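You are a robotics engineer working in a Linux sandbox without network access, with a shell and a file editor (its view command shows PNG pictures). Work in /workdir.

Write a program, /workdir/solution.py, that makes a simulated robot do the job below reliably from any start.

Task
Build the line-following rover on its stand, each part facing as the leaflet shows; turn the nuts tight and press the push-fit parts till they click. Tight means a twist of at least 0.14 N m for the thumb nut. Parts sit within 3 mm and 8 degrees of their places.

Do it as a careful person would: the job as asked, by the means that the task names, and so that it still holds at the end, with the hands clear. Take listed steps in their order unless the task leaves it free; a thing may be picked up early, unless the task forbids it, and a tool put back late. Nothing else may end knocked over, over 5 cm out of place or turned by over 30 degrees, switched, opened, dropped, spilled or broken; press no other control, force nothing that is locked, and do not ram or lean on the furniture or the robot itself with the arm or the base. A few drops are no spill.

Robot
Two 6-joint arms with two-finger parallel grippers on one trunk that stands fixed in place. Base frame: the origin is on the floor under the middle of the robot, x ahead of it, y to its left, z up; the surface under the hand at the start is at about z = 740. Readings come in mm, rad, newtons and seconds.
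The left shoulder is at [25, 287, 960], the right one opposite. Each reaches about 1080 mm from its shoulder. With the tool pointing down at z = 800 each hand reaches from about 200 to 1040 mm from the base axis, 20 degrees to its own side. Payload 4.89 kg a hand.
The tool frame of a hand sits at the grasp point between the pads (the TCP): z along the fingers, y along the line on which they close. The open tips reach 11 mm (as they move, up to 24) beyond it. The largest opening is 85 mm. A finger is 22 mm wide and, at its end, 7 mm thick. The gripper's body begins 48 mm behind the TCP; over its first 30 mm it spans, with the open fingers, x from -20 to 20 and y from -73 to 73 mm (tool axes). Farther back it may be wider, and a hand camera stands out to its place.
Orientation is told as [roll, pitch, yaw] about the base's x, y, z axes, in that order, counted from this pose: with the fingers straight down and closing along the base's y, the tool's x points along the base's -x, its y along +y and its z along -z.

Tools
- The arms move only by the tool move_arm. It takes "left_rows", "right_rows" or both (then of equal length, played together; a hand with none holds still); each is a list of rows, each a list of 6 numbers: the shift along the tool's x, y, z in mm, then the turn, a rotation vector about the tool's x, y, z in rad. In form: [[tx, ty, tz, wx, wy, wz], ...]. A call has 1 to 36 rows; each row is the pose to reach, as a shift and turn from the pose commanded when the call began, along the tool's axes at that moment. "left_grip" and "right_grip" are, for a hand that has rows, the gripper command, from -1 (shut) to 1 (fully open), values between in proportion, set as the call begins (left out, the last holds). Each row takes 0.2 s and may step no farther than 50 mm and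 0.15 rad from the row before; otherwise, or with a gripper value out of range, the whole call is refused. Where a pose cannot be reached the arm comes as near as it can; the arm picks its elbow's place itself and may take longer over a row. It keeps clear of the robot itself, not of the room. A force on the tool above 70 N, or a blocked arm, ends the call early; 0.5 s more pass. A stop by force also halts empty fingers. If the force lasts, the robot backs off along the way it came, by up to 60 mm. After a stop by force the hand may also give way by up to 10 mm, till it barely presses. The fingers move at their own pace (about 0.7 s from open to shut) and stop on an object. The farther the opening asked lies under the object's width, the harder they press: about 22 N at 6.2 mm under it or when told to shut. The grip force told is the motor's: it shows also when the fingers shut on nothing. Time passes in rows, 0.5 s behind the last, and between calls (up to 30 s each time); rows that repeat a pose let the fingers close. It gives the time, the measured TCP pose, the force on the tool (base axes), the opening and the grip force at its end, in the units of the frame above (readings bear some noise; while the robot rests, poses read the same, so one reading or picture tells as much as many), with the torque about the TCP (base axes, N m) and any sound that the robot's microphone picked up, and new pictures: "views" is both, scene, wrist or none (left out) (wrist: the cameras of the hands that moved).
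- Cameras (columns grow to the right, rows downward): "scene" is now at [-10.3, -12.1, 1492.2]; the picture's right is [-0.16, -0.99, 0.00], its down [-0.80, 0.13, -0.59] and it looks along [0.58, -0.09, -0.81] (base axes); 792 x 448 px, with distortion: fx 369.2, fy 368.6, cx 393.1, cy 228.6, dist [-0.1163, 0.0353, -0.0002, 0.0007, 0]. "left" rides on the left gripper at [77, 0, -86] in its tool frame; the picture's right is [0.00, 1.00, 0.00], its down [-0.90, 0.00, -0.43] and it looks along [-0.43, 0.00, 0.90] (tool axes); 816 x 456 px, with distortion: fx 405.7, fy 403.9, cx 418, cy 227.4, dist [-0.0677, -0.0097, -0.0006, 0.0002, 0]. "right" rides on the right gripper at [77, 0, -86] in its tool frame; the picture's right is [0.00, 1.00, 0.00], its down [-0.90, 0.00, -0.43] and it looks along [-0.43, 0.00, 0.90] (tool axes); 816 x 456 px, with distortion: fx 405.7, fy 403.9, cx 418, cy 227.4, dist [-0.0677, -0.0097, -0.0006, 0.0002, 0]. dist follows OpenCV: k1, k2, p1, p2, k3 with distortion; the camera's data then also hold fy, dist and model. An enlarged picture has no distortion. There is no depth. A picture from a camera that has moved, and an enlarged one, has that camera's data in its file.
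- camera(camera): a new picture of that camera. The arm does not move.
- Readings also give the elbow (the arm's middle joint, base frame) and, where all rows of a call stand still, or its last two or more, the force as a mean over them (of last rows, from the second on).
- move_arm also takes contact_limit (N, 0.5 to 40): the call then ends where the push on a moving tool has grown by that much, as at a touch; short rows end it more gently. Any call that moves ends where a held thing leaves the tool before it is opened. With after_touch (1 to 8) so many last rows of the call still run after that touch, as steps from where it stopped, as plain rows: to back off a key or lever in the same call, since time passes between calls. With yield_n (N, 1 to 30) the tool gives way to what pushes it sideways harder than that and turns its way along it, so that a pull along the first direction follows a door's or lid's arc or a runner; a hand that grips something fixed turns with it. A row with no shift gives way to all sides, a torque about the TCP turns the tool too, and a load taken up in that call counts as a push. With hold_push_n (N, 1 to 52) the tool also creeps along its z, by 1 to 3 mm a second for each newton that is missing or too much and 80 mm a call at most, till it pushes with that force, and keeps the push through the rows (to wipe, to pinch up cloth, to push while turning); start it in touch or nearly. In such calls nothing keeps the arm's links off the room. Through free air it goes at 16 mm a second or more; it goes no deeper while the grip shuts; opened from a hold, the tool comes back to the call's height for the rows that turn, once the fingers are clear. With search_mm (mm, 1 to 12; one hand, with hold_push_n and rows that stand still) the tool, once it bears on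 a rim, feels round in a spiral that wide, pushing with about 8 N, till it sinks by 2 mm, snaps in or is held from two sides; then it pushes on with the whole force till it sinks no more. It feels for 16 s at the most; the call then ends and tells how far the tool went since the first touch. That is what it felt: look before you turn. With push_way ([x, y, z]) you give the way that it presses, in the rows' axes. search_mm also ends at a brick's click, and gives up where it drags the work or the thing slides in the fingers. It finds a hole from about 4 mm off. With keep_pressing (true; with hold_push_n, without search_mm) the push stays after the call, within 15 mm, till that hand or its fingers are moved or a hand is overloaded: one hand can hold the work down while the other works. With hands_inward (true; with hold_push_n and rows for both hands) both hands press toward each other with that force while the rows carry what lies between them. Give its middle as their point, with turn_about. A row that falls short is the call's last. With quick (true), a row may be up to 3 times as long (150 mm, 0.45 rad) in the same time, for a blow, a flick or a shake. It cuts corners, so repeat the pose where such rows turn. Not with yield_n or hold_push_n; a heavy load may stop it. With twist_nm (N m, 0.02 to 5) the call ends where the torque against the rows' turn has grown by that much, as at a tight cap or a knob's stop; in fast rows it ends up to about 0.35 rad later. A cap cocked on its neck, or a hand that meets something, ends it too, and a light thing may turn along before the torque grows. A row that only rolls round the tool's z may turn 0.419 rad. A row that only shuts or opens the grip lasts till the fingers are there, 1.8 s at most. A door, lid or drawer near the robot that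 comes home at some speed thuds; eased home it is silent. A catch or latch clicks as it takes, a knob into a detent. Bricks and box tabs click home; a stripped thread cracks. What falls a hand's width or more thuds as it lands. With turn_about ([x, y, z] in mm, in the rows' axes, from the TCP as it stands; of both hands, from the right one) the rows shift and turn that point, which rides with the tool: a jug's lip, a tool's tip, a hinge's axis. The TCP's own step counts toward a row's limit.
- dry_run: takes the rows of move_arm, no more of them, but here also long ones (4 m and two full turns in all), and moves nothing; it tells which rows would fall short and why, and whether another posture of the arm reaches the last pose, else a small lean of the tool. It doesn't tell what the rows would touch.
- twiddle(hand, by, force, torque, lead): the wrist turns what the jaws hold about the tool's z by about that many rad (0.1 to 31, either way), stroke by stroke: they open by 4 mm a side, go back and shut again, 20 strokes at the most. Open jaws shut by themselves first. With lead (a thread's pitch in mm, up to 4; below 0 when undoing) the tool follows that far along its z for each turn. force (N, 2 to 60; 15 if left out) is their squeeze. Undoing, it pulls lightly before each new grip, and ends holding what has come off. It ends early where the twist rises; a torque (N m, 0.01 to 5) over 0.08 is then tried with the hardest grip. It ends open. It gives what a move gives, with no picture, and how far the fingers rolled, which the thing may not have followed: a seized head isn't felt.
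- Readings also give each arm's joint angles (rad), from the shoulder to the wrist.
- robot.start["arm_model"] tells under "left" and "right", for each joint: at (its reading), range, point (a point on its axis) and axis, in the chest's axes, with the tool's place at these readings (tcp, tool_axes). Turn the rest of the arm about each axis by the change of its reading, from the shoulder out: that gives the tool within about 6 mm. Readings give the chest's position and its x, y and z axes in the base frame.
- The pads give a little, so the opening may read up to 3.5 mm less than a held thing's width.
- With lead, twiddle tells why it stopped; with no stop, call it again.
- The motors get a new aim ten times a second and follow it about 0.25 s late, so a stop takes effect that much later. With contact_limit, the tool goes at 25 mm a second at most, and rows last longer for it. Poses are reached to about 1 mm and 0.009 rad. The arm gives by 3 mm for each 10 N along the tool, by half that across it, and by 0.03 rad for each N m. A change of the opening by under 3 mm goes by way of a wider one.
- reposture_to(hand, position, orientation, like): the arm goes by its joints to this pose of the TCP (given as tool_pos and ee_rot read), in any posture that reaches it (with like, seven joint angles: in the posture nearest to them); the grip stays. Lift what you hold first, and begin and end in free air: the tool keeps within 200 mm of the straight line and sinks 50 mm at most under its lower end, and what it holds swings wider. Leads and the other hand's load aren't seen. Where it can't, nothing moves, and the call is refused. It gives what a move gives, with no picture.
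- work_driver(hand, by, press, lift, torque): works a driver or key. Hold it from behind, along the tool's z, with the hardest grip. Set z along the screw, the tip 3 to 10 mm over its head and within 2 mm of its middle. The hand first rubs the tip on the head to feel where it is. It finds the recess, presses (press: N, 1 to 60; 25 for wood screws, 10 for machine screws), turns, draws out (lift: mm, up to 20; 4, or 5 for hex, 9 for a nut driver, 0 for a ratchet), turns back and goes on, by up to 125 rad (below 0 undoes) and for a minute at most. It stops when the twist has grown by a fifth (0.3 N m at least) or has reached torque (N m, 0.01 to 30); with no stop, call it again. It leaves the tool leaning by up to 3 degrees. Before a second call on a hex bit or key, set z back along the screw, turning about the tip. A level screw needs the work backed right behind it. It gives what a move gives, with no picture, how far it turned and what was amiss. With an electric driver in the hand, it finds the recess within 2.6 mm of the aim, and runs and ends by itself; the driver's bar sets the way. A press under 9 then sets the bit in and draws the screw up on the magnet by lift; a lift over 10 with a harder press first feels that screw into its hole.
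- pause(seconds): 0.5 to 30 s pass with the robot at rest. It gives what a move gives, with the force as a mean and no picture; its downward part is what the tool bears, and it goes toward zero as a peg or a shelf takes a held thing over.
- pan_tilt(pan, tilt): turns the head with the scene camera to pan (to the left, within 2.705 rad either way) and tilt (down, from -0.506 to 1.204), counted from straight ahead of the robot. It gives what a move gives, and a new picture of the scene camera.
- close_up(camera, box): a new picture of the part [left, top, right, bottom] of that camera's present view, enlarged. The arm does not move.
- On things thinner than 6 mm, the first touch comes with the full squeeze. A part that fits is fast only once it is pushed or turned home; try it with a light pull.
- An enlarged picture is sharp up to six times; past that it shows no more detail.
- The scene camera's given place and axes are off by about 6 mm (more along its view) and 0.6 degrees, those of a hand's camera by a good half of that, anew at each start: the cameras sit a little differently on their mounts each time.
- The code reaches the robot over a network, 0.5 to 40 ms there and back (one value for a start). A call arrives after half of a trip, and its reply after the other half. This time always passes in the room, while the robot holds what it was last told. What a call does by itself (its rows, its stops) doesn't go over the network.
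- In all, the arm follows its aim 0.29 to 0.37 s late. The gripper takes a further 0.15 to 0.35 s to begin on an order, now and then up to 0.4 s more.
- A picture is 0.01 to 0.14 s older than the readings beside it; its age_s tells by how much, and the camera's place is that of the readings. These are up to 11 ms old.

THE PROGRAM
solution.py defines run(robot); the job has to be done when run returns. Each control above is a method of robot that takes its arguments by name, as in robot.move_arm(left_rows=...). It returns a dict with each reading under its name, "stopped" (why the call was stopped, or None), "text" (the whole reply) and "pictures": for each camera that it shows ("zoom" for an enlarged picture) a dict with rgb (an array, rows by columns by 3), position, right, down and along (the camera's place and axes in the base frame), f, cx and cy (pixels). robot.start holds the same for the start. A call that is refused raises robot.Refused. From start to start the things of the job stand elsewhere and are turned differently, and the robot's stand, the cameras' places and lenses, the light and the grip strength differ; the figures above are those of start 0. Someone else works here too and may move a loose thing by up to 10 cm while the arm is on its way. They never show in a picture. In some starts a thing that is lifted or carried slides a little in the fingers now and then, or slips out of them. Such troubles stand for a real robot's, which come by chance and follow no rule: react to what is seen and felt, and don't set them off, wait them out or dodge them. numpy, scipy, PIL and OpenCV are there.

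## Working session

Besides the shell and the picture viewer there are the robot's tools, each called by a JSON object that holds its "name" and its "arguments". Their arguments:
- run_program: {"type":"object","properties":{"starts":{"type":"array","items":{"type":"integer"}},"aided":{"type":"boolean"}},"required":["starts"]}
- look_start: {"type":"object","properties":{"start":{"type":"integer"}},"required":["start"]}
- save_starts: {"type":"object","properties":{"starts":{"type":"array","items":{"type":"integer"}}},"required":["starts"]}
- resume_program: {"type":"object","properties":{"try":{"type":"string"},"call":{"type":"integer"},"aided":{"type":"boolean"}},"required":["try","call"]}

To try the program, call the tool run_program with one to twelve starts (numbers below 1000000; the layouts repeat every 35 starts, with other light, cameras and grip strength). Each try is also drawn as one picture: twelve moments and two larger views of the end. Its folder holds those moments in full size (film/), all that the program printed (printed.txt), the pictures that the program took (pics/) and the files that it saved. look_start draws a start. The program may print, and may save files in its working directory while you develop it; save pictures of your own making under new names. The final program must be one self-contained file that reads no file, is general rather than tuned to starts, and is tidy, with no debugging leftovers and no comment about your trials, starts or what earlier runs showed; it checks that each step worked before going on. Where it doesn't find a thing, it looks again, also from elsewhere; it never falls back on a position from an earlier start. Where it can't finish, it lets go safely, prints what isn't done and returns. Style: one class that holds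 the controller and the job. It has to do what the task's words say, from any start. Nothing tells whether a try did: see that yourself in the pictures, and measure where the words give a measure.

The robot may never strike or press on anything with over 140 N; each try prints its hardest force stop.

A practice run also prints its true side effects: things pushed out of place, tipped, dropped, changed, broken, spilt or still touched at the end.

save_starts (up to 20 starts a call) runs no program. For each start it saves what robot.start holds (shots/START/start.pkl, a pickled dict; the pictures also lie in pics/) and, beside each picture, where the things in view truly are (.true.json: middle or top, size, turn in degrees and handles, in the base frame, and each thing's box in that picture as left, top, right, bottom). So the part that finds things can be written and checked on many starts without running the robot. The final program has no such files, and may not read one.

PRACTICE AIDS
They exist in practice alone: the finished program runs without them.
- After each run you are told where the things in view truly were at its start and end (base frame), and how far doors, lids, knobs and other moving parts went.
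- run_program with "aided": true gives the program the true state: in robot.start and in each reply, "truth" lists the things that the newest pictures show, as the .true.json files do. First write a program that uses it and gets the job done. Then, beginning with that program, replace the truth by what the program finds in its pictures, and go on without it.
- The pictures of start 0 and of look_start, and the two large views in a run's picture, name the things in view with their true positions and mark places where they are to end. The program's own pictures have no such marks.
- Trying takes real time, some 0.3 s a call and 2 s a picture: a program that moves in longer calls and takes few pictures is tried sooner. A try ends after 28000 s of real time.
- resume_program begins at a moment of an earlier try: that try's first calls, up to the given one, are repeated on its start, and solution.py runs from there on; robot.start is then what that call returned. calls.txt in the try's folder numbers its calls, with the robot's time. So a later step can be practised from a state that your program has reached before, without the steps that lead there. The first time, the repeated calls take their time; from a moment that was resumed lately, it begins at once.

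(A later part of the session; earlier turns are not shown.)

```bash
cd /workdir && sed -n 530,760p src/f_job.py
```

```text
        for grip in self.grips[part.kind.name, awkward]:
            tools = places @ grip.tool
            costs = 1.5 * lean_of(tools) ** 2 + 2 * slope_of(tools)
            takes = [(costs[i] + more, (places[i], min(grip.width + spread, OPEN)))
                     for i in np.nonzero((lean_of(tools) < 1.1) & (slope_of(tools) < 0.55))[0]
                     for spread, more in ((13, 0), (7, 0.6), (4, 1.8))]
            ends = takes and goals(grip)
            if ends:
                least = sum(min(cost for cost, _ in pairs) for pairs in (takes, ends))
                options += [(grip.cost + least, Record(hand=hand, grip=grip, takes=takes, ends=ends, least=least))
                            for hand in SIDE]

        def extra(plan):
            hand, grip = plan.hand, plan.grip
            cost, take = cheapest(plan.takes, lambda take: self.hardship(
                hand, take[0] @ grip.tool, (grip.width, take[1]), cloud))
            if take is None:
                return np.inf
            plan.place, plan.opening = take
            more, plan.goal = cheapest(plan.ends, lambda goal: self.hardship(
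                hand, goal @ grip.tool, (grip.width, grip.width + play), cloud, way_in))
            return cost + more - plan.least

        return cheapest(options, extra, patience=60)[1]

    def plan_seating(self, part, step, things):
        """The best way to carry a part straight to its seat, or None."""
        base = self.bases[step.on].pose
        seats = base @ np.array(look_alikes(step.kind, step.pose))

        def goals(grip):
            tools = seats @ grip.tool
            outward = (unit((tools - self.chassis)[:, :3, 3] * (1, 1, 0)) * tools[:, :3, 0]).sum(1)
            costs = 3 * lean_of(tools) + 0.15 * (1 + outward)
            return [(costs[i], seats[i]) for i in np.nonzero((lean_of(tools) < step.kind.lean) & (slope_of(tools) < 0.05))[0]]

        return self.plan(part, things, goals, base[:3, :3] @ step.way * (step.kind.engage + 6))

    def free_spots(self, part, avoid):
        """Level places with room for a part and the fingers.

        First come the roomy ones that are near, that both hands reach well and that are far from the table's edge.
        """
        grid = self.relief(self.known(part), apply(self.chassis, (10, 0, 0)), (200, 400))
        tops = grid[..., 2].astype(np.float32)

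        def disc(radius):
            return cv2.getStructuringElement(cv2.MORPH_ELLIPSE, (2 * int(radius / 6) + 1,) * 2)

        cramped, found = np.clip(cv2.dilate(tops, disc(95)) - tops - 12, 0, 20), []
        remote = (np.hypot(grid[..., 0] - 60, np.abs(grid[..., 1]) + 420) + 0.5 * np.linalg.norm(grid - part.pose[:3, 3], axis=2)
                  + 3 * np.maximum(self.chassis[0, 3] - 70 - grid[..., 0], 0))
        for margin in (30, 15):
            room = disc(size_of(part.body) + margin)
            level = (cv2.dilate(tops, room) - cv2.erode(tops, room) < 2) & (tops < self.table + 10)
            level[:len(room) // 2] = False
            costs = remote + 10 * (30 - margin) + 12 * cramped
            found += [(cost, place) for cost, place in zip(costs[level], grid[level])
                      if all(np.hypot(*(place - other)[:2]) > 90 for other in avoid)]
        kept = []
        for _, place in sorted(found, key=lambda pair: pair[0]):
            if len(kept) < 8 and all(np.linalg.norm(place - other) > 60 for other in kept):
                kept.append(place)
        return kept

    def plan_relay(self, part, things, avoid, awkward):
        """The best way to put a part down in a free place, as nearly upright as can be, or None."""
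        stands = [pose(place + 3 * Z, turn(Z * yaw)) for place in self.free_spots(part, avoid)
                  for yaw in (0, np.pi / 2, -np.pi / 2, np.pi)]
        ups, rests = [(0, up) for up in part.kind.rests] + [(20, part.pose[2, :3])] * awkward, []
        for cost, up in ups:
            axes = between(up, Z)
            upset, height = np.arccos(np.clip(up[2], -1, 1)), lowest(part.body, axes)
            rests += [(cost + 6 * upset + 0.03 * height, place)
                      for place in look_alikes(part.kind, pose(height * Z, axes), np.pi / 4)]
        costs, places = (np.array(column) for column in zip(*rests))

        def goals(grip):
            tools = places @ grip.tool
            totals = costs + lean_of(tools) ** 2 + 4 * slope_of(tools)
            fit = np.nonzero((slope_of(tools) < (0.55 if awkward else 0.05)) & (lean_of(tools) < 0.95))[0]
            return [(totals[i] + 0.06 * rank, stand @ places[i])
                    for i in fit[np.argsort(totals[fit])[:4 if awkward else 2]] for rank, stand in enumerate(stands)]

        return self.plan(part, things, goals, play=10, awkward=awkward)

    def plan_prod(self, step, things):
        """The best hand and pose for pressing on a part in its seat with the shut finger tips, or None."""
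        way, place, cloud = self.way(step), self.seat_of(step), self.obstacles(things)
        spot = place[:3, 3] + way * (step.kind.body.skin @ (way @ place[:3, :3])).min()
        options = []
        for hand, yaw, lean in itertools.product(SIDE, np.arange(8) * np.pi / 4, (0, 0.3, -0.3)):
            axes = self.chassis[:3, :3] @ downward(yaw, lean)
            ahead, across, along = way @ axes
            if along > 0.25 and abs(across) < 0.05:
                contact = np.array([11 * np.sign(ahead) * (lean != 0), 0, tip(0)])
                options.append((abs(lean), (hand, pose(spot - axes @ contact, axes))))
        return cheapest(options, lambda option: self.hardship(
            option[0], shifted(option[1], -3 * way), (0, 0), cloud, way * 12))[1]

    def plan_push(self, part, cloud, way, length):
        """The cost of pushing a part along a level way with the shut finger tips, and the hand and its first pose."""
        own = self.obstacles([part])
        low, high = own.mins[2], own.maxes[2]

        def room(push):
            tool = pose(np.r_[part.pose[:2, 3], push.height + 11 * np.sin(abs(push.lean))], push.axes) @ pose(-tip(0) * Z)
            while nearest(gripper(0, 0), tool, own, 3, 2) < 2:
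                tool = shifted(tool, -1.5 * way)
            push.start = tool
            return max(self.hardship(push.hand, shifted(tool, way * length * share), (0, 0), cloud)
                       for share in (0, 0.5, 1))

        heading = np.arctan2(way[1], way[0])
        return cheapest([(abs(lean) + 0.1 * (height - low),
                          Record(hand=hand, axes=downward(heading + yaw, lean), lean=lean, height=height))
                         for hand in SIDE for yaw in np.arange(4) * np.pi / 2 for lean in (0, 0.4, -0.4, 0.8, -0.8)
                         for height in np.linspace(low + 0.5, high - 3, 3)], room)

    def plan_shove(self, part, things, avoid):
        """The best way to push a part that no hand can take to where one can, or None."""
        cloud, options = self.obstacles(things), []
        touching = min(nearest(part.body.solids, shifted(part.pose, 2 * Z), cloud, 0), 0)
        for length, heading in itertools.product((35, 15), np.arange(16) * np.pi / 8):
            way = turn(Z * heading) @ X
            places = [shifted(part.pose, way * far + 2 * Z) for far in range(length, 0, -5)]
            free = all(nearest(part.body.solids, place, cloud, 0) > touching - 0.5 for place in places)
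            if free and (way[0] > -0.1 or places[0][0, 3] > self.chassis[0, 3] - 150):
                cost = -cloud.query(places[0][:3, 3] + 30 * Z)[0] / 20
                options.append((cost, Record(way=way, length=length)))

        def extra(shove):
            cost, shove.push = self.plan_push(part, cloud, shove.way, shove.length + 3)
            there = thing(part.kind, shifted(part.pose, shove.way * shove.length))
            return cost / 10 + (0 if cost == np.inf or self.plan_relay(there, things, avoid, False) else 20)

        return cheapest(options, extra, patience=12)[1]

    def in_the_way(self, part, hand, tool, way_in, opening, load=None):
        """The other loose parts that a hand, or its load, would touch at a tool pose or before it."""
        return [t for t in self.loose if t is not part and any(
            clearance(hand, p, opening, self.obstacles([t]), -np.inf, load, 4) < ROOM
            for p in (tool, shifted(tool, -way_in)))]

    # ------------------------------------------------------------ handling

    def holding(self, hand):
        return self.load is not None and abs(self.width(hand) - self.load.grip.width + 0.8) < 3

    def dropped(self, hand):
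        return self.load is not None and not self.holding(hand)

    def grasp(self, part, plan):
        """Closes the fingers on a part as planned. False if it has been moved, or if the fingers don't get it."""
        hand, grip = plan.hand, plan.grip
        self.use(hand)
        if not self.travel(hand, plan.place @ grip.tool @ pose(-55 * Z), plan.opening):
            return False
        view = self.look(hand, part.pose[:3, 3], 1.2 * size_of(part.body) + 10, self.screens(part))
        place = refine(part.body, plan.place, part.views[-2:] + [view], (1.5, 0.8))[0]
        fit = rate(part.body, place, [view], 0.6)
        if fit.share < 0.6 * FOUND and fit.amount > 30:
            return False
        goal = nearest_alike(part.kind, place, plan.place) @ grip.tool
        down = all(self.move(hand, goal @ pose(-far * Z), stride=8, contact_limit=5) for far in (32, 0))
        if (down and self.home_in(hand, goal, 0.8)) or gap(self.tool(hand), goal)[0] < 2:
            self.stay(hand, 1, 0)
            held = inverse(self.tool(hand)) @ goal @ inverse(grip.tool)
            held[1, 3] = inverse(grip.tool)[1, 3]
            self.load = Record(kind=part.kind, body=part.body, grip=grip, pose=held)
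            if self.holding(hand):
                self.forget(part)
                return True
            self.load = None
            self.stay(hand, 1, plan.opening)
        self.mishaps.append((hand, goal))
        self.back_off(hand)
        return False

    def lift(self, hand):
        """Raises the held part, first drawing it out from under anything that is over it."""
        start, cloud = self.tool(hand), self.obstacles()

        def room(shift):
            return clearance(hand, shifted(start, shift), (self.width(hand),) * 2, cloud, -np.inf, self.load, 0.5)

        def free(aside):
            shifts = [aside / 2] + [aside + height * Z for height in range(0, 61, 5)]
            return all(room(shift + 2 * Z) > least for shift in shifts)

        least = min(room(0 * Z), room(2 * Z), 0) - 1
        asides = [turn(Z * k * np.pi / 6) @ X * far for far in (5, 10, 18, 28) for k in range(12)]
        if not free(0 * Z) and (aside := next(filter(free, asides), None)) is not None:
            self.move(hand, shifted(start, aside + 2 * Z), stride=4, contact_limit=6)
        self.draw(hand, Z)

    def draw(self, hand, way):
        self.move(hand, shifted(self.tool(hand), 25 * way), stride=10, contact_limit=12)

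    def let_go(self, hand, play):
        """Opens the fingers a little and draws the hand back. Gives the part, now loose, where it was last felt."""
        part, width = thing(self.load.kind, self.tool(hand) @ self.load.pose), self.load.grip.width
        self.load = None
        self.loose.append(part)
        self.stay(hand, 1, min(width + play, OPEN))
        self.back_off(hand)
        return part

    def lose(self, hand):
        """Takes note that the part has slipped out of the fingers."""
        self.astray.append(thing(self.load.kind, self.tool(hand) @ self.load.pose))
        self.load = None
        self.back_off(hand, 25)

    def put_down(self, hand, place):
        """Sets the held part down at a pose, or failing that, right below where it is."""
        goal = place @ inverse(self.load.pose)
        if self.holding(hand) and self.travel(hand, shifted(goal, 20 * Z)):
            self.move(hand, shifted(goal, -4 * Z), stride=3, contact_limit=3)
        elif self.holding(hand):
            self.move(hand, shifted(self.tool(hand), (self.table - self.tool(hand)[2, 3]) * Z), stride=5, contact_limit=3)
        if self.holding(hand):
            self.let_go(hand, 10)
        else:
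            self.lose(hand)

    def put_aside(self, hand):
        """Sets the held part down in a free place, turned as it is."""
        part = thing(self.load.kind, self.tool(hand) @ self.load.pose)
        axes, cloud = part.pose[:3, :3], self.obstacles()
        places = [pose(spot + Z * lowest(part.body, axes), axes) for spot in self.free_spots(part, ())]
```

```bash
cd /workdir && cat src/e_vision.py
```

```text
# ---------------------------------------------------------------- pictures

# For each colour: the ends of its line in the plane of ln(red / green) and ln(blue / green), the width of that line,
# and the least and most brightness, with the surroundings at 1.
TINTS = {'red': ((0.45, -0.03), (1.6, -0.25), 0.19, 0.1, 3),
         'blue': ((-0.2, 0.36), (-1.2, 1.2), 0.19, 0.1, 3),
         'green': ((-0.42, -0.25), (-1.6, -0.75), 0.18, 0.1, 3),
         'purple': ((0.15, 0.33), (0.8, 1.3), 0.16, 0.1, 3),
         'orange': ((0.44, -0.3), (0.75, -1.0), 0.13, 0.25, 3),
         'amber': ((0.44, -0.7), (0.55, -2.3), 0.17, 0.2, 3),
         'yellow': ((0.16, -0.8), (0.28, -2.8), 0.15, 0.15, 3),
         'teal': ((-0.17, 0.05), (-0.7, 0.2), 0.1, 0.1, 0.72),
         'white': ((-0.05, 0.03), (0.14, -0.22), 0.09, 0.55, 3),
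         'black': ((-0.05, 0.02), (0.12, -0.2), 0.2, 0, 0.52),
         'metal': ((-0.15, 0.1), (0.2, -0.35), 0.1, 0.2, 3),
         'brass': ((0, -0.2), (0.25, -0.9), 0.15, 0.2, 3),
         'wood': ((0.14, -0.26), (0.36, -0.62), 0.06, 0.4, 1.6),
         'table': ((-0.02, 0), (-0.25, 0.14), 0.055, 0.5, 1.3)}
LEVEL = 150.0


def likeness(rgb):
    """For each pixel and colour, from 0 to 1, how well a surface of that colour would explain it."""
    tint = np.log((rgb[..., [0, 2]] + 6) / (rgb[..., 1:2] + 6))
    brightness = rgb @ np.array([0.33, 0.47, 0.2]) / LEVEL
    result = np.ones(rgb.shape[:-1] + (len(COLOURS),), np.float32)
    for name, (start, end, width, least, most) in TINTS.items():
        line, offset = np.subtract(end, start), tint - start
        aside = offset - np.clip(offset @ line / (line @ line), 0, 1)[..., None] * line
        inside = np.clip((brightness - least) / 0.12 + 1, 0, 1) * np.clip((most - brightness) / 0.12 + 1, 0, 1)
        result[..., COLOUR[name]] = np.exp(-0.5 * ((aside ** 2).sum(-1) / width ** 2) ** 1.5) * inside
    return result


def evidence_table():
    """For each of 64^3 pixel values and each colour: from -1 (surely not that) to 1 (that, and no background)."""
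    levels = np.arange(64) * 4 + 1.5
    like = likeness(np.stack(np.meshgrid(levels, levels, levels, indexing='ij'), -1).reshape(-1, 3))
    ground = np.repeat(like[:, [COLOUR['wood'], COLOUR['table']]].max(1, keepdims=True), len(COLOURS), 1)
    ground[:, COLOUR['wood']], ground[:, COLOUR['table']] = like[:, COLOUR['table']], like[:, COLOUR['wood']]
    for shiny in ('white', 'brass'):
        like[:, COLOUR[shiny]] = np.maximum(like[:, COLOUR[shiny]], 0.8 * like[:, [COLOUR['wood'], COLOUR['table']]].max(1))
    table = like * (1 - ground) - (1 - like) * (1 + ground) / 2
    table[:, COLOUR['any']] = 0
    return table


EVIDENCE = evidence_table()


def balanced(rgb):
    """The picture with the colour cast taken out, so that table and boards look as usual."""
    rgb = cv2.GaussianBlur(rgb.astype(np.float32), (0, 0), 0.7)
    sample = rgb[::12, ::12].reshape(-1, 3)
    brightness = sample.mean(1)
    sample = sample[brightness > 0.6 * np.percentile(brightness, 75)]
    gain = np.clip(LEVEL / np.median(sample.mean(1)), 0.75, 1.6)
    shifts = np.linspace(-0.16, 0.16, 9)
    casts = np.array([[red, 0, blue] for red in shifts for blue in shifts])
    like = likeness(sample[::4] * gain * np.exp(casts)[:, None])
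    merit = like[..., [COLOUR['wood'], COLOUR['table']]].max(-1).mean(1) - 3 * (casts ** 2).sum(1)
    weight = np.exp((merit - merit.max()) / 0.02)
    return rgb * (gain * np.exp(weight @ casts / weight.sum())).astype(np.float32)


def make_view(picture, camera, screens=()):
    """A picture without distortion, its camera's pose, and the (body, pose) pairs that may hide things in it."""
    rgb = balanced(picture['rgb'])
    return Record(rgb=(rgb / np.maximum(rgb.max(2, keepdims=True) / 255, 1)).astype(np.uint8),
                  lab=cv2.cvtColor(np.minimum(rgb / 300, 1), cv2.COLOR_RGB2Lab), camera=camera, eye=camera[:3, 3],
                  focal=picture['f'], centre=np.array([picture['cx'], picture['cy']]) - 0.5,
                  size=np.array(rgb.shape[1::-1]), screens=list(screens), earlier=None)


def screened(view, things, without=None):
    """The same view with more things that may hide something in it, and without a body that is looked for."""
    screens = [pair for pair in view.screens if pair[0] is not without] + [(t.body, t.pose) for t in things]
    return Record(**{**vars(view), 'screens': screens})


def project(view, points):
    local = apply(inverse(view.camera), points)
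    return local[..., :2] / np.maximum(local[..., 2:], 1) * view.focal + view.centre


def rays(view, pixels):
    flat = (np.asarray(pixels, float) - view.centre) / view.focal
    return unit(np.concatenate([flat, np.ones_like(flat[..., :1])], -1)) @ view.camera[:3, :3].T


def on_level(view, pixels, height):
    """Where the rays through pixels reach a height."""
    along = rays(view, pixels)
    return view.eye + along * (height - view.eye[2]) / np.minimum(along[..., 2:], -0.01)


def seen(view, points):
    """Which points are in the picture with nothing known before them."""
    pixels = project(view, points)
    clear = ((pixels > 3) & (pixels < view.size - 4)).all(1)
    far = np.linalg.norm(points - view.eye, axis=1)
    for body, place in view.screens:
        depth = cast(body, apply(inverse(place), view.eye), unit(points - view.eye) @ place[:3, :3])
        clear &= depth.min(0) > far - 1
    return clear


def sample(image, pixels):
    return cv2.remap(image, pixels.astype(np.float32), None, cv2.INTER_LINEAR, borderMode=cv2.BORDER_REPLICATE)


def codes(rgb):
    """Each pixel's row in the table of evidence."""
    level = (rgb // 4).astype(np.int32)
    return (level[..., 0] * 64 + level[..., 1]) * 64 + level[..., 2]


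# ---------------------------------------------------------------- fitting shapes to pictures

AREA_WORTH = 1 / 6
FOUND, LIKELY, CERTAIN = 0.2, 0.35, 0.5  # shares of evidence: a thing is seen, seen well, or beyond doubt


def surface(body, eye):
    """An even scatter of the body's points that face the eye, their colours, and the area that each stands for."""
    middle = (body.low + body.high) / 2
    axes = between(Z, middle - eye)
    span = (body.corners - middle) @ axes[:, :2]
    step = max(0.7 * body.spacing, np.sqrt(np.prod(np.ptp(span, axis=0)) / 700))
    lines = [np.arange(low, high, step) for low, high in zip(1.08 * span.min(0), 1.08 * span.max(0))]
    along = unit(middle + np.stack(np.meshgrid(*lines), -1).reshape(-1, 2) @ axes[:, :2].T - eye)
    depth = cast(body, eye, along)
    met = np.isfinite(depth.min(0))
    return eye + along[met] * depth.min(0)[met, None], body.colour[depth.argmin(0)[met]], step ** 2


def edges_near(view, body, place, reach):
    """Looks across the body's outline, by `reach` either way, for the three likeliest edges at each point."""
    line = outline(body, apply(inverse(place), view.eye))
    points, out = apply(place, line.points), line.out @ place[:3, :3].T
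    keep = seen(view, points) & seen(view, points + out * min(reach, 2))
    if keep.sum() < 4:
        return None
    points, out, inner, outer = points[keep], out[keep], line.inner[keep], line.outer[keep]
    tangents = body.edges[line.index[keep], 3:6] @ place[:3, :3].T
    pixels = project(view, points)
    ahead = project(view, points + tangents) - pixels
    scale = view.focal / np.median((points - view.eye) @ view.camera[:3, 2])
    along = unit(ahead)
    normal = along[:, ::-1] * (1, -1)
    normal *= np.sign(((project(view, points + out) - pixels) * normal).sum(1, keepdims=True) + 1e-9)
    step = max(0.5, reach * scale / 24)
    lag = max(1, round(1 / step))
    offsets = step * np.arange(-(count := int(max(reach * scale, 2) / step) + 4 * lag), count + 1)
    grid = pixels[:, None] + offsets[:, None] * normal[:, None]
    lab = sum(sample(view.lab, grid + shift * along[:, None]) for shift in (-1.5, 0, 1.5)) / 3 * (1, 1.5, 1.5)
    slope = np.linalg.norm(lab[:, 2 * lag:] - lab[:, :-2 * lag], axis=2)[:, 2 * lag:-2 * lag]
    code = codes(sample(view.rgb, grid))
    ours = EVIDENCE[code, inner[:, None]] - EVIDENCE[code, outer[:, None]]
    change = (ours[:, :-6 * lag] - ours[:, 6 * lag:]) / 2
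    worth = slope / (slope + 5) * np.clip(0.75 + change, 0.15, 1.25)
    before, peak, after = slope[:, :-2], slope[:, 1:-1], slope[:, 2:]
    worth = worth[:, 1:-1] * (peak >= before) * (peak > after)
    found = offsets[3 * lag + 1:-3 * lag - 1] + step * np.clip(
        0.5 * (before - after) / np.minimum(before - 2 * peak + after, -1e-6), -0.5, 0.5)
    best = np.argsort(-worth, axis=1)[:, :3]
    pull = np.stack([((project(view, points + axis * 0.01) - pixels) * normal).sum(1) for axis in (X, Y, Z)], 1)
    length = np.minimum(np.linalg.norm(ahead, axis=1) / scale, 1) * body.spacing * np.where(line.crease[keep], 0.2, 1)
    return Record(points=points, pull=pull * 100 / scale, length=length, grain=1 / scale,
                  found=np.take_along_axis(found, best, 1) / scale, worth=np.take_along_axis(worth, best, 1))


def stiffness(shift, angle, axes=np.eye(3)):
    """How firmly a pose is believed, from the spread of its place and of its angles along some axes."""
    spread = np.r_[np.broadcast_to(shift, 3), np.broadcast_to(angle, 3)]
    both = np.kron(np.eye(2), axes)
    return both @ np.diag(spread ** -2.0) @ both.T


def twist_between(a, b):
    return np.r_[b[:3, 3] - a[:3, 3], turn_vector(b[:3, :3] @ a[:3, :3].T)]


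def refine(body, place, views, reaches=(4, 2, 1), belief=stiffness(6, 0.25)):
    """Moves a pose until the body's outline lies on edges of the views. Gives the pose and its stiffness."""
    start, firmness = place, belief
    for reach in reaches:
        parts = [e for e in (edges_near(view, body, place, reach) for view in views) if e]
        if not parts:
            break
        points, pull, length, found, worth = (np.concatenate([getattr(e, name) for e in parts])
                                              for name in ('points', 'pull', 'length', 'found', 'worth'))
        noise = np.concatenate([np.full(len(e.points), np.hypot(0.12, 0.4 * e.grain)) for e in parts])[:, None]
        lever = np.c_[pull, np.cross(points - place[:3, 3], pull)]
        step, back = np.zeros(6), twist_between(place, start)
        for width in reach * np.array([0.7, 0.6, 0.5, 0.4, 0.3, 0.25, 0.2, 0.2]):
            near = worth * np.exp(-0.5 * (found - (lever @ step)[:, None]) ** 2 / (width ** 2 + noise ** 2))
            share = near / (near.sum(1, keepdims=True) + 0.25) * length[:, None] / 8 / noise ** 2
            firmness = belief + lever.T @ (lever * share.sum(1, keepdims=True))
            step = np.linalg.solve(firmness, lever.T @ (share * found).sum(1) + belief @ back)
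        place = pose(place[:3, 3] + step[:3], turn(step[3:]) @ place[:3, :3])
    return place, firmness


def rate(body, place, views, slack=0.35):
    """How well the views bear out a pose: the sum of the evidence, the most it could be, and its share of that."""
    on_edges = on_faces = length = extent = 0.0
    for view in views:
        edges = edges_near(view, body, place, 3 * slack)
        if not edges:
            continue
        near = np.exp(-0.5 * edges.found ** 2 / (slack ** 2 + edges.grain ** 2))
        on_edges += (2 * np.minimum(edges.worth * near, 0.8).max(1) - 0.6) @ edges.length
        length += edges.length.sum()
        points, colours, area = surface(body, apply(inverse(place), view.eye))
        points = apply(place, points)
        pixels, shown = sample(view.rgb, project(view, points)[None])[0], seen(view, points)
        on_faces += EVIDENCE[codes(pixels), colours][shown].sum() * area * AREA_WORTH
        extent += shown.sum() * area * AREA_WORTH
    total, amount = on_edges + on_faces, length + extent
    share = min(total / max(amount, 1), 1.5 * on_edges / max(length, 1))
    return Record(pose=place, total=total, amount=amount, share=share)


def refine_widely(body, place, views, stride, belief):
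    """The best fit that is reached from a pose, or from a stride beside it on the level."""
    guesses = [shifted(place, stride * np.array([x, y, 0])) for x, y in itertools.product((-1, 0, 1), repeat=2)]
    reaches = stride * np.array([1, 0.5, 0.25, 0.15])
    return max((rate(body, refine(body, guess, views, reaches, belief)[0], views, stride / 14) for guess in guesses),
               key=lambda fit: fit.total)


def patch(view, centre, radius, grain):
    """The view around a point, square to the line of sight: maps of edges in six directions, then of each colour."""
    axes = between(Z, centre - view.eye)
    line = np.arange(-(half := int(radius / grain)), half + 1) * grain
    points = centre + np.stack(np.meshgrid(line, line), -1) @ axes[:, :2].T
    shown = seen(view, points[::3, ::3].reshape(-1, 3) - axes[:, 2] * radius / 2).reshape((2 * half) // 3 + 1, -1)
    shown = cv2.resize(shown.astype(np.float32), points.shape[:2])
    pixels = project(view, points)
    blur = max(0.4 * grain * view.focal / np.linalg.norm(centre - view.eye), 0.3)
    lab, rgb = (sample(cv2.GaussianBlur(image, (0, 0), blur), pixels) for image in (view.lab, view.rgb))
    right, down = (cv2.Sobel(lab, cv2.CV_32F, *way) / 4 for way in ((1, 0), (0, 1)))
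    maps = []
    for angle in np.arange(6) * np.pi / 6:
        c, s = np.float32(np.cos(angle)), np.float32(np.sin(angle))
        edge = np.linalg.norm(c * right + s * down, axis=2) - np.linalg.norm(c * down - s * right, axis=2) - 1.5
        edge = np.maximum(edge, 0)
        maps.append(2 * cv2.GaussianBlur(cv2.dilate(edge / (edge + 5), np.ones((2, 2))), (0, 0), 0.8) - 0.6)
    maps = np.concatenate([maps, np.moveaxis(EVIDENCE[codes(rgb)], 2, 0)]) * shown
    return Record(maps=maps.astype(np.float32), axes=axes, eye=view.eye, half=half)


def match(body, place, area, shifts, grain):
    """The evidence in a patch for the body at a pose, with each of these shifts."""
    eye = apply(inverse(place), area.eye)
    line, (points, colours, weight) = outline(body, eye), surface(body, eye)
    axes = place[:3, :3].T @ area.axes
    out, tangents = line.out @ axes, body.edges[line.index, 3:6] @ axes
    layers = np.r_[np.round(np.arctan2(out[:, 1], out[:, 0]) * 6 / np.pi).astype(int) % 6, 6 + colours]
    weights = np.r_[np.hypot(tangents[:, 0], tangents[:, 1]) * body.spacing * np.where(line.crease, 0.2, 1),
                    np.full(len(points), weight * AREA_WORTH)].astype(np.float32)
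    local = (np.r_[line.points, points] - eye) @ axes
    moves = np.round(shifts @ area.axes[:, :2] / grain).astype(int)
    first, size = moves.min(0), np.ptp(moves, axis=0) + 1
    corner = np.round(local[:, :2] / local[:, 2:] * np.linalg.norm(eye) / grain).astype(int) + area.half + first
    corner = np.clip(corner, 0, 2 * area.half + 1 - size)
    windows = np.lib.stride_tricks.sliding_window_view(area.maps, size[::-1], (1, 2))
    scores = np.tensordot(weights, windows[layers, corner[:, 1], corner[:, 0]], 1)
    return scores[moves[:, 1] - first[1], moves[:, 0] - first[0]]


def resting_turns(part, yaws=None):
    """The ways in which a part may be turned when it lies on something level."""
    turns = []
    for up in part.rests:
        upright = part.spin is not None and abs(up[part.spin]) > 0.9
        for yaw in [0] if upright else np.arange(0, 2 * np.pi - 0.01, np.pi / 12) if yaws is None else yaws:
            axes = pose(axes=turn(Z * yaw) @ between(up, Z))
            if all(difference(part, axes, other)[1] > 0.01 for other in turns[-24:] if len(part.flips) > 1):
                turns.append(axes)
    return [t[:3, :3] for t in turns]


def search(part, near, views, reach, floors, turns, tilts=0, keep=6):
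    """The likeliest poses of a part that lies within reach of a point, on a floor at one of these heights."""
    body = part.body
    size = size_of(body)
    grain = max(0.55 * body.spacing, reach / 28)
    centre = np.r_[near[:2], np.mean(floors) + min(size / 2, lowest(body, turns[0]))]
    areas = [patch(view, centre, 1.15 * (size + reach) + np.ptp(floors) + 0.5 * size, grain) for view in views]
    line = np.arange(-reach, reach + 0.01, grain)
    grid = np.stack(np.meshgrid(line, line, np.array(floors, float) - centre[2]), -1).reshape(-1, 3)
    grid = grid[np.hypot(grid[:, 0], grid[:, 1]) <= reach]

    def best_place(axes):
        shifts = grid + Z * lowest(body, axes)
        scores = sum(match(body, pose(centre, axes), area, shifts, grain) for area in areas)
        return Record(total=scores.max(), pose=pose(centre + shifts[scores.argmax()], axes))

    found = distinct(part, [best_place(axes) for axes in turns], 0.3)
    for _ in range(tilts):
        leans = [turn(Z * k * np.pi / 3) @ X * 0.3 for k in range(6)]
        found += [best_place(turn(lean) @ guess.pose[:3, :3]) for guess in found[:4] for lean in leans]
        found = distinct(part, found, 0.25)
    return [guess.pose for guess in distinct(part, found, 0.5)[:keep]]


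def distinct(part, guesses, angle, most=12):
    """The best guesses, without those that are nearly the same as a better one."""
    kept = []
    for guess in sorted(guesses, key=lambda g: -g.total):
        if len(kept) < most and all((difference(part, guess.pose, k.pose) > np.array([8, angle])).any() for k in kept):
            kept.append(guess)
    return kept


def settle(part, guesses, views, reaches=(4, 2, 1)):
    """Refines and rates guesses; gives the distinct ones, best first."""
    return distinct(part, [rate(part.body, refine(part.body, guess, views, reaches)[0], views) for guess in guesses], 0.5)


def by_its_hole(place, views):
    """A wheel's pose, turned round if its hub's hole is on the other side. None if no view shows a face well."""
    view = max(views, key=lambda view: abs(unit(view.eye - place[:3, 3]) @ place[:3, 1]))
    facing = unit(view.eye - place[:3, 3]) @ place[:3, 1]
    place = place if facing > 0 else place @ HALF_TURN['z']
    ring = np.array([turn(Y * k * np.pi / 6) @ X for k in range(12)])
    points = apply(place, np.array([0.8, 1.6, 4.9])[:, None, None] * ring + 11 * Y)
    if abs(facing) < 0.55 or not seen(view, points[2]).all():
        return None
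    light = sample(view.rgb, project(view, points))[..., :2].mean(2)
    return place if np.percentile(light[:2], 30) < 0.68 * np.median(light[2]) else place @ HALF_TURN['z']


def covered(view, solids_at):
    """The pixels that some (solid, pose) pairs take up."""
    mask = np.zeros(view.size[::-1], np.uint8)
    signs = np.array(list(itertools.product((1, -1), repeat=3)))
    for solid, place in solids_at:
        corners = project(view, apply(place, solid.centre + signs * (solid.half + 1.5)))
        cv2.fillConvexPoly(mask, cv2.convexHull(np.clip(corners, -5000, 5000).astype(np.int32)), 1)
    return mask > 0


def novelty(view):
    """From 0 to 1, how unlike each pixel is to all those near it in the earlier view from about the same place."""
    pixels, near = np.stack(np.meshgrid(*map(np.arange, view.size)), -1), np.ones((7, 7))
    earlier = sample(view.earlier.lab.astype(np.float32), project(view.earlier, view.eye + 350 * rays(view, pixels)))
    excess = np.maximum(view.lab - cv2.dilate(earlier, near), cv2.erode(earlier, near) - view.lab)
    return np.clip(np.linalg.norm(np.maximum(excess, 0), axis=2) / 8 - 0.4, 0, 1)


def hints(view, part, known):
    """Where a picture has the part's colour, or for a shiny part news or contrast, that no known thing accounts for."""
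    def pixels_of(test):
        return covered(view, [(solid, t.pose) for t in known for solid in t.body.solids if test(solid)])

    evidence = EVIDENCE[codes(view.rgb), part.colour]
    heat = np.maximum(evidence, 0)
    if part not in SHINY:
        heat[pixels_of(lambda solid: solid.colour in (part.colour, COLOUR['white']))] = 0
    elif view.earlier:
        heat = novelty(view) * (evidence > -0.6) * ~pixels_of(lambda solid: solid.colour == part.colour)
    else:
        heat[pixels_of(lambda solid: COLOURS[solid.colour] in (COLOURS[part.colour], 'white', 'metal', 'any'))] = 0
        lab = np.clip(view.lab * 2 + (0, 128, 128), 0, 255).astype(np.uint8)
        contrast = np.linalg.norm(lab.astype(np.float32) - cv2.medianBlur(lab, int(view.focal / 16) * 2 + 1), axis=2)
        contrast[pixels_of(lambda solid: solid.colour != COLOUR['wood'] or solid.half.max() < 60)] = 0
        heat = np.maximum(heat / 2, np.clip(contrast / 30 - 0.15, 0, 1) * (evidence > -0.45))
    shown = ~covered(view, [(solid, place) for body, place in view.screens for solid in body.solids])
    return np.dstack([heat * shown, shown]).astype(np.float32)


def spots(part, views, known, levels, most):
    """The places on some levels, each a grid of points 6 mm apart, where the views agree best that the part may be."""
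    images, found = [hints(view, part, known) for view in views], []
    for level in levels:
        grid = cv2.resize(level, None, fx=2.4, fy=2.4)
        total = sum(cv2.remap(image, project(view, grid).astype(np.float32), None, cv2.INTER_LINEAR)
                    for view, image in zip(views, images))
        heat = cv2.GaussianBlur(total[..., 0] / (total[..., 1] + 0.3), (0, 0), max(size_of(part.body) / 12, 1.6))
        long = 2 * int(size_of(part.body) / 2.5) + 15
        heat -= np.maximum(*[cv2.morphologyEx(heat, cv2.MORPH_OPEN, np.ones(size)) for size in ((1, long), (long, 1))])
        peaks = (heat == cv2.dilate(heat, np.ones((9, 9)))) & (heat > 0.04)
        found += zip(heat[peaks], grid[peaks])
    kept = []
    for _, place in sorted(found, key=lambda pair: -pair[0]):
        if all(np.hypot(*(place - other)[:2]) > 0.7 * size_of(part.body) for other in kept):
            kept.append(place)
    return kept[:most]


def between_boards(view, height):
    """The point on a level where the view is most like a gap between the two wooden boards."""
    grid = np.stack(np.meshgrid(np.arange(300, 1100, 10.0), np.arange(-900, 901, 10.0), height), -1)[:, :, 0]
    wood = cv2.blur(EVIDENCE[codes(sample(view.rgb, project(view, grid))), COLOUR['wood']], (22, 26))
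    merit = np.roll(wood, 24, 0) + np.roll(wood, -24, 0) - wood / 2
    return grid[np.unravel_index(merit.argmax(), merit.shape)]


def best_views(views, point, radius, count=3):
    """The views that show all round a point from nearest."""
    ring = point + radius * np.array([(0, 0, 0), X, -X, Y, -Y, Z])
    shown = [(seen(view, ring).mean(), view) for view in views]
    shown.sort(key=lambda pair: np.linalg.norm(pair[1].eye - point) / (pair[0] + 0.01))
    return [view for share, view in shown[:count] if share > 0.3]


def hand_eye(views, fits):
    """From fits of one fixed body in several views: the error of the camera's mount, and the body's true pose."""
    first, effects, weights = fits[0][0], [], []
    for view, (place, firmness) in zip(views, fits):
        axes, none = view.camera[:3, :3], np.zeros((3, 3))
        swing = np.cross(axes.T, place[:3, 3] - view.eye).T
        effects.append(np.block([[np.eye(3), none, -axes, -swing], [none, np.eye(3), none, -axes]]))
        weights.append(inverse(inverse(firmness) + inverse(stiffness(0.15, 0.001))))
    twists, trust = [twist_between(first, place) for place, _ in fits], np.ones(len(fits))
    for _ in range(6):
        normal = np.diag(np.r_[np.zeros(6), np.full(3, 5.0 ** -2), np.full(3, 0.01 ** -2)])
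        normal += sum(t * e.T @ w @ e for t, e, w in zip(trust, effects, weights))
        solution = np.linalg.solve(normal, sum(t * e.T @ w @ d for t, e, w, d in zip(trust, effects, weights, twists)))
        misses = [d - e @ solution for e, d in zip(effects, twists)]
        trust = np.array([1 / (1 + m @ w @ m / 40) for m, w in zip(misses, weights)])
    body_shift, body_turn, mount_shift, mount_turn = solution.reshape(4, 3)
    return pose(mount_shift, turn(mount_turn)), pose(first[:3, 3] + body_shift, turn(body_turn) @ first[:3, :3])


def true_mount(views, mount, place):
    """A hand camera's mount and the chassis' pose, from rough ones and views of it. None if too few views show it."""
    for reach in (30, 6):
        shown, fits = [], []
        for view in views:
            view.camera = view.tool @ mount
            view.eye = view.camera[:3, 3]
            guess = search(CHASSIS, place[:3, 3], [view], reach, [place[2, 3] - 3], [place[:3, :3]])[0]
            fit = refine(CHASSIS.body, guess, [view], (5, 2.5, 1.2, 0.7))
            if rate(CHASSIS.body, fit[0], [view]).share > FOUND / 2:
                shown.append(view)
                fits.append(fit)
        if len(shown) < 4:
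            return None
        error, place = hand_eye(shown, fits)
        mount, place = mount @ error, pose(place[:3, 3], between(place[:3, 2], Z) @ place[:3, :3])
    return mount, place
```

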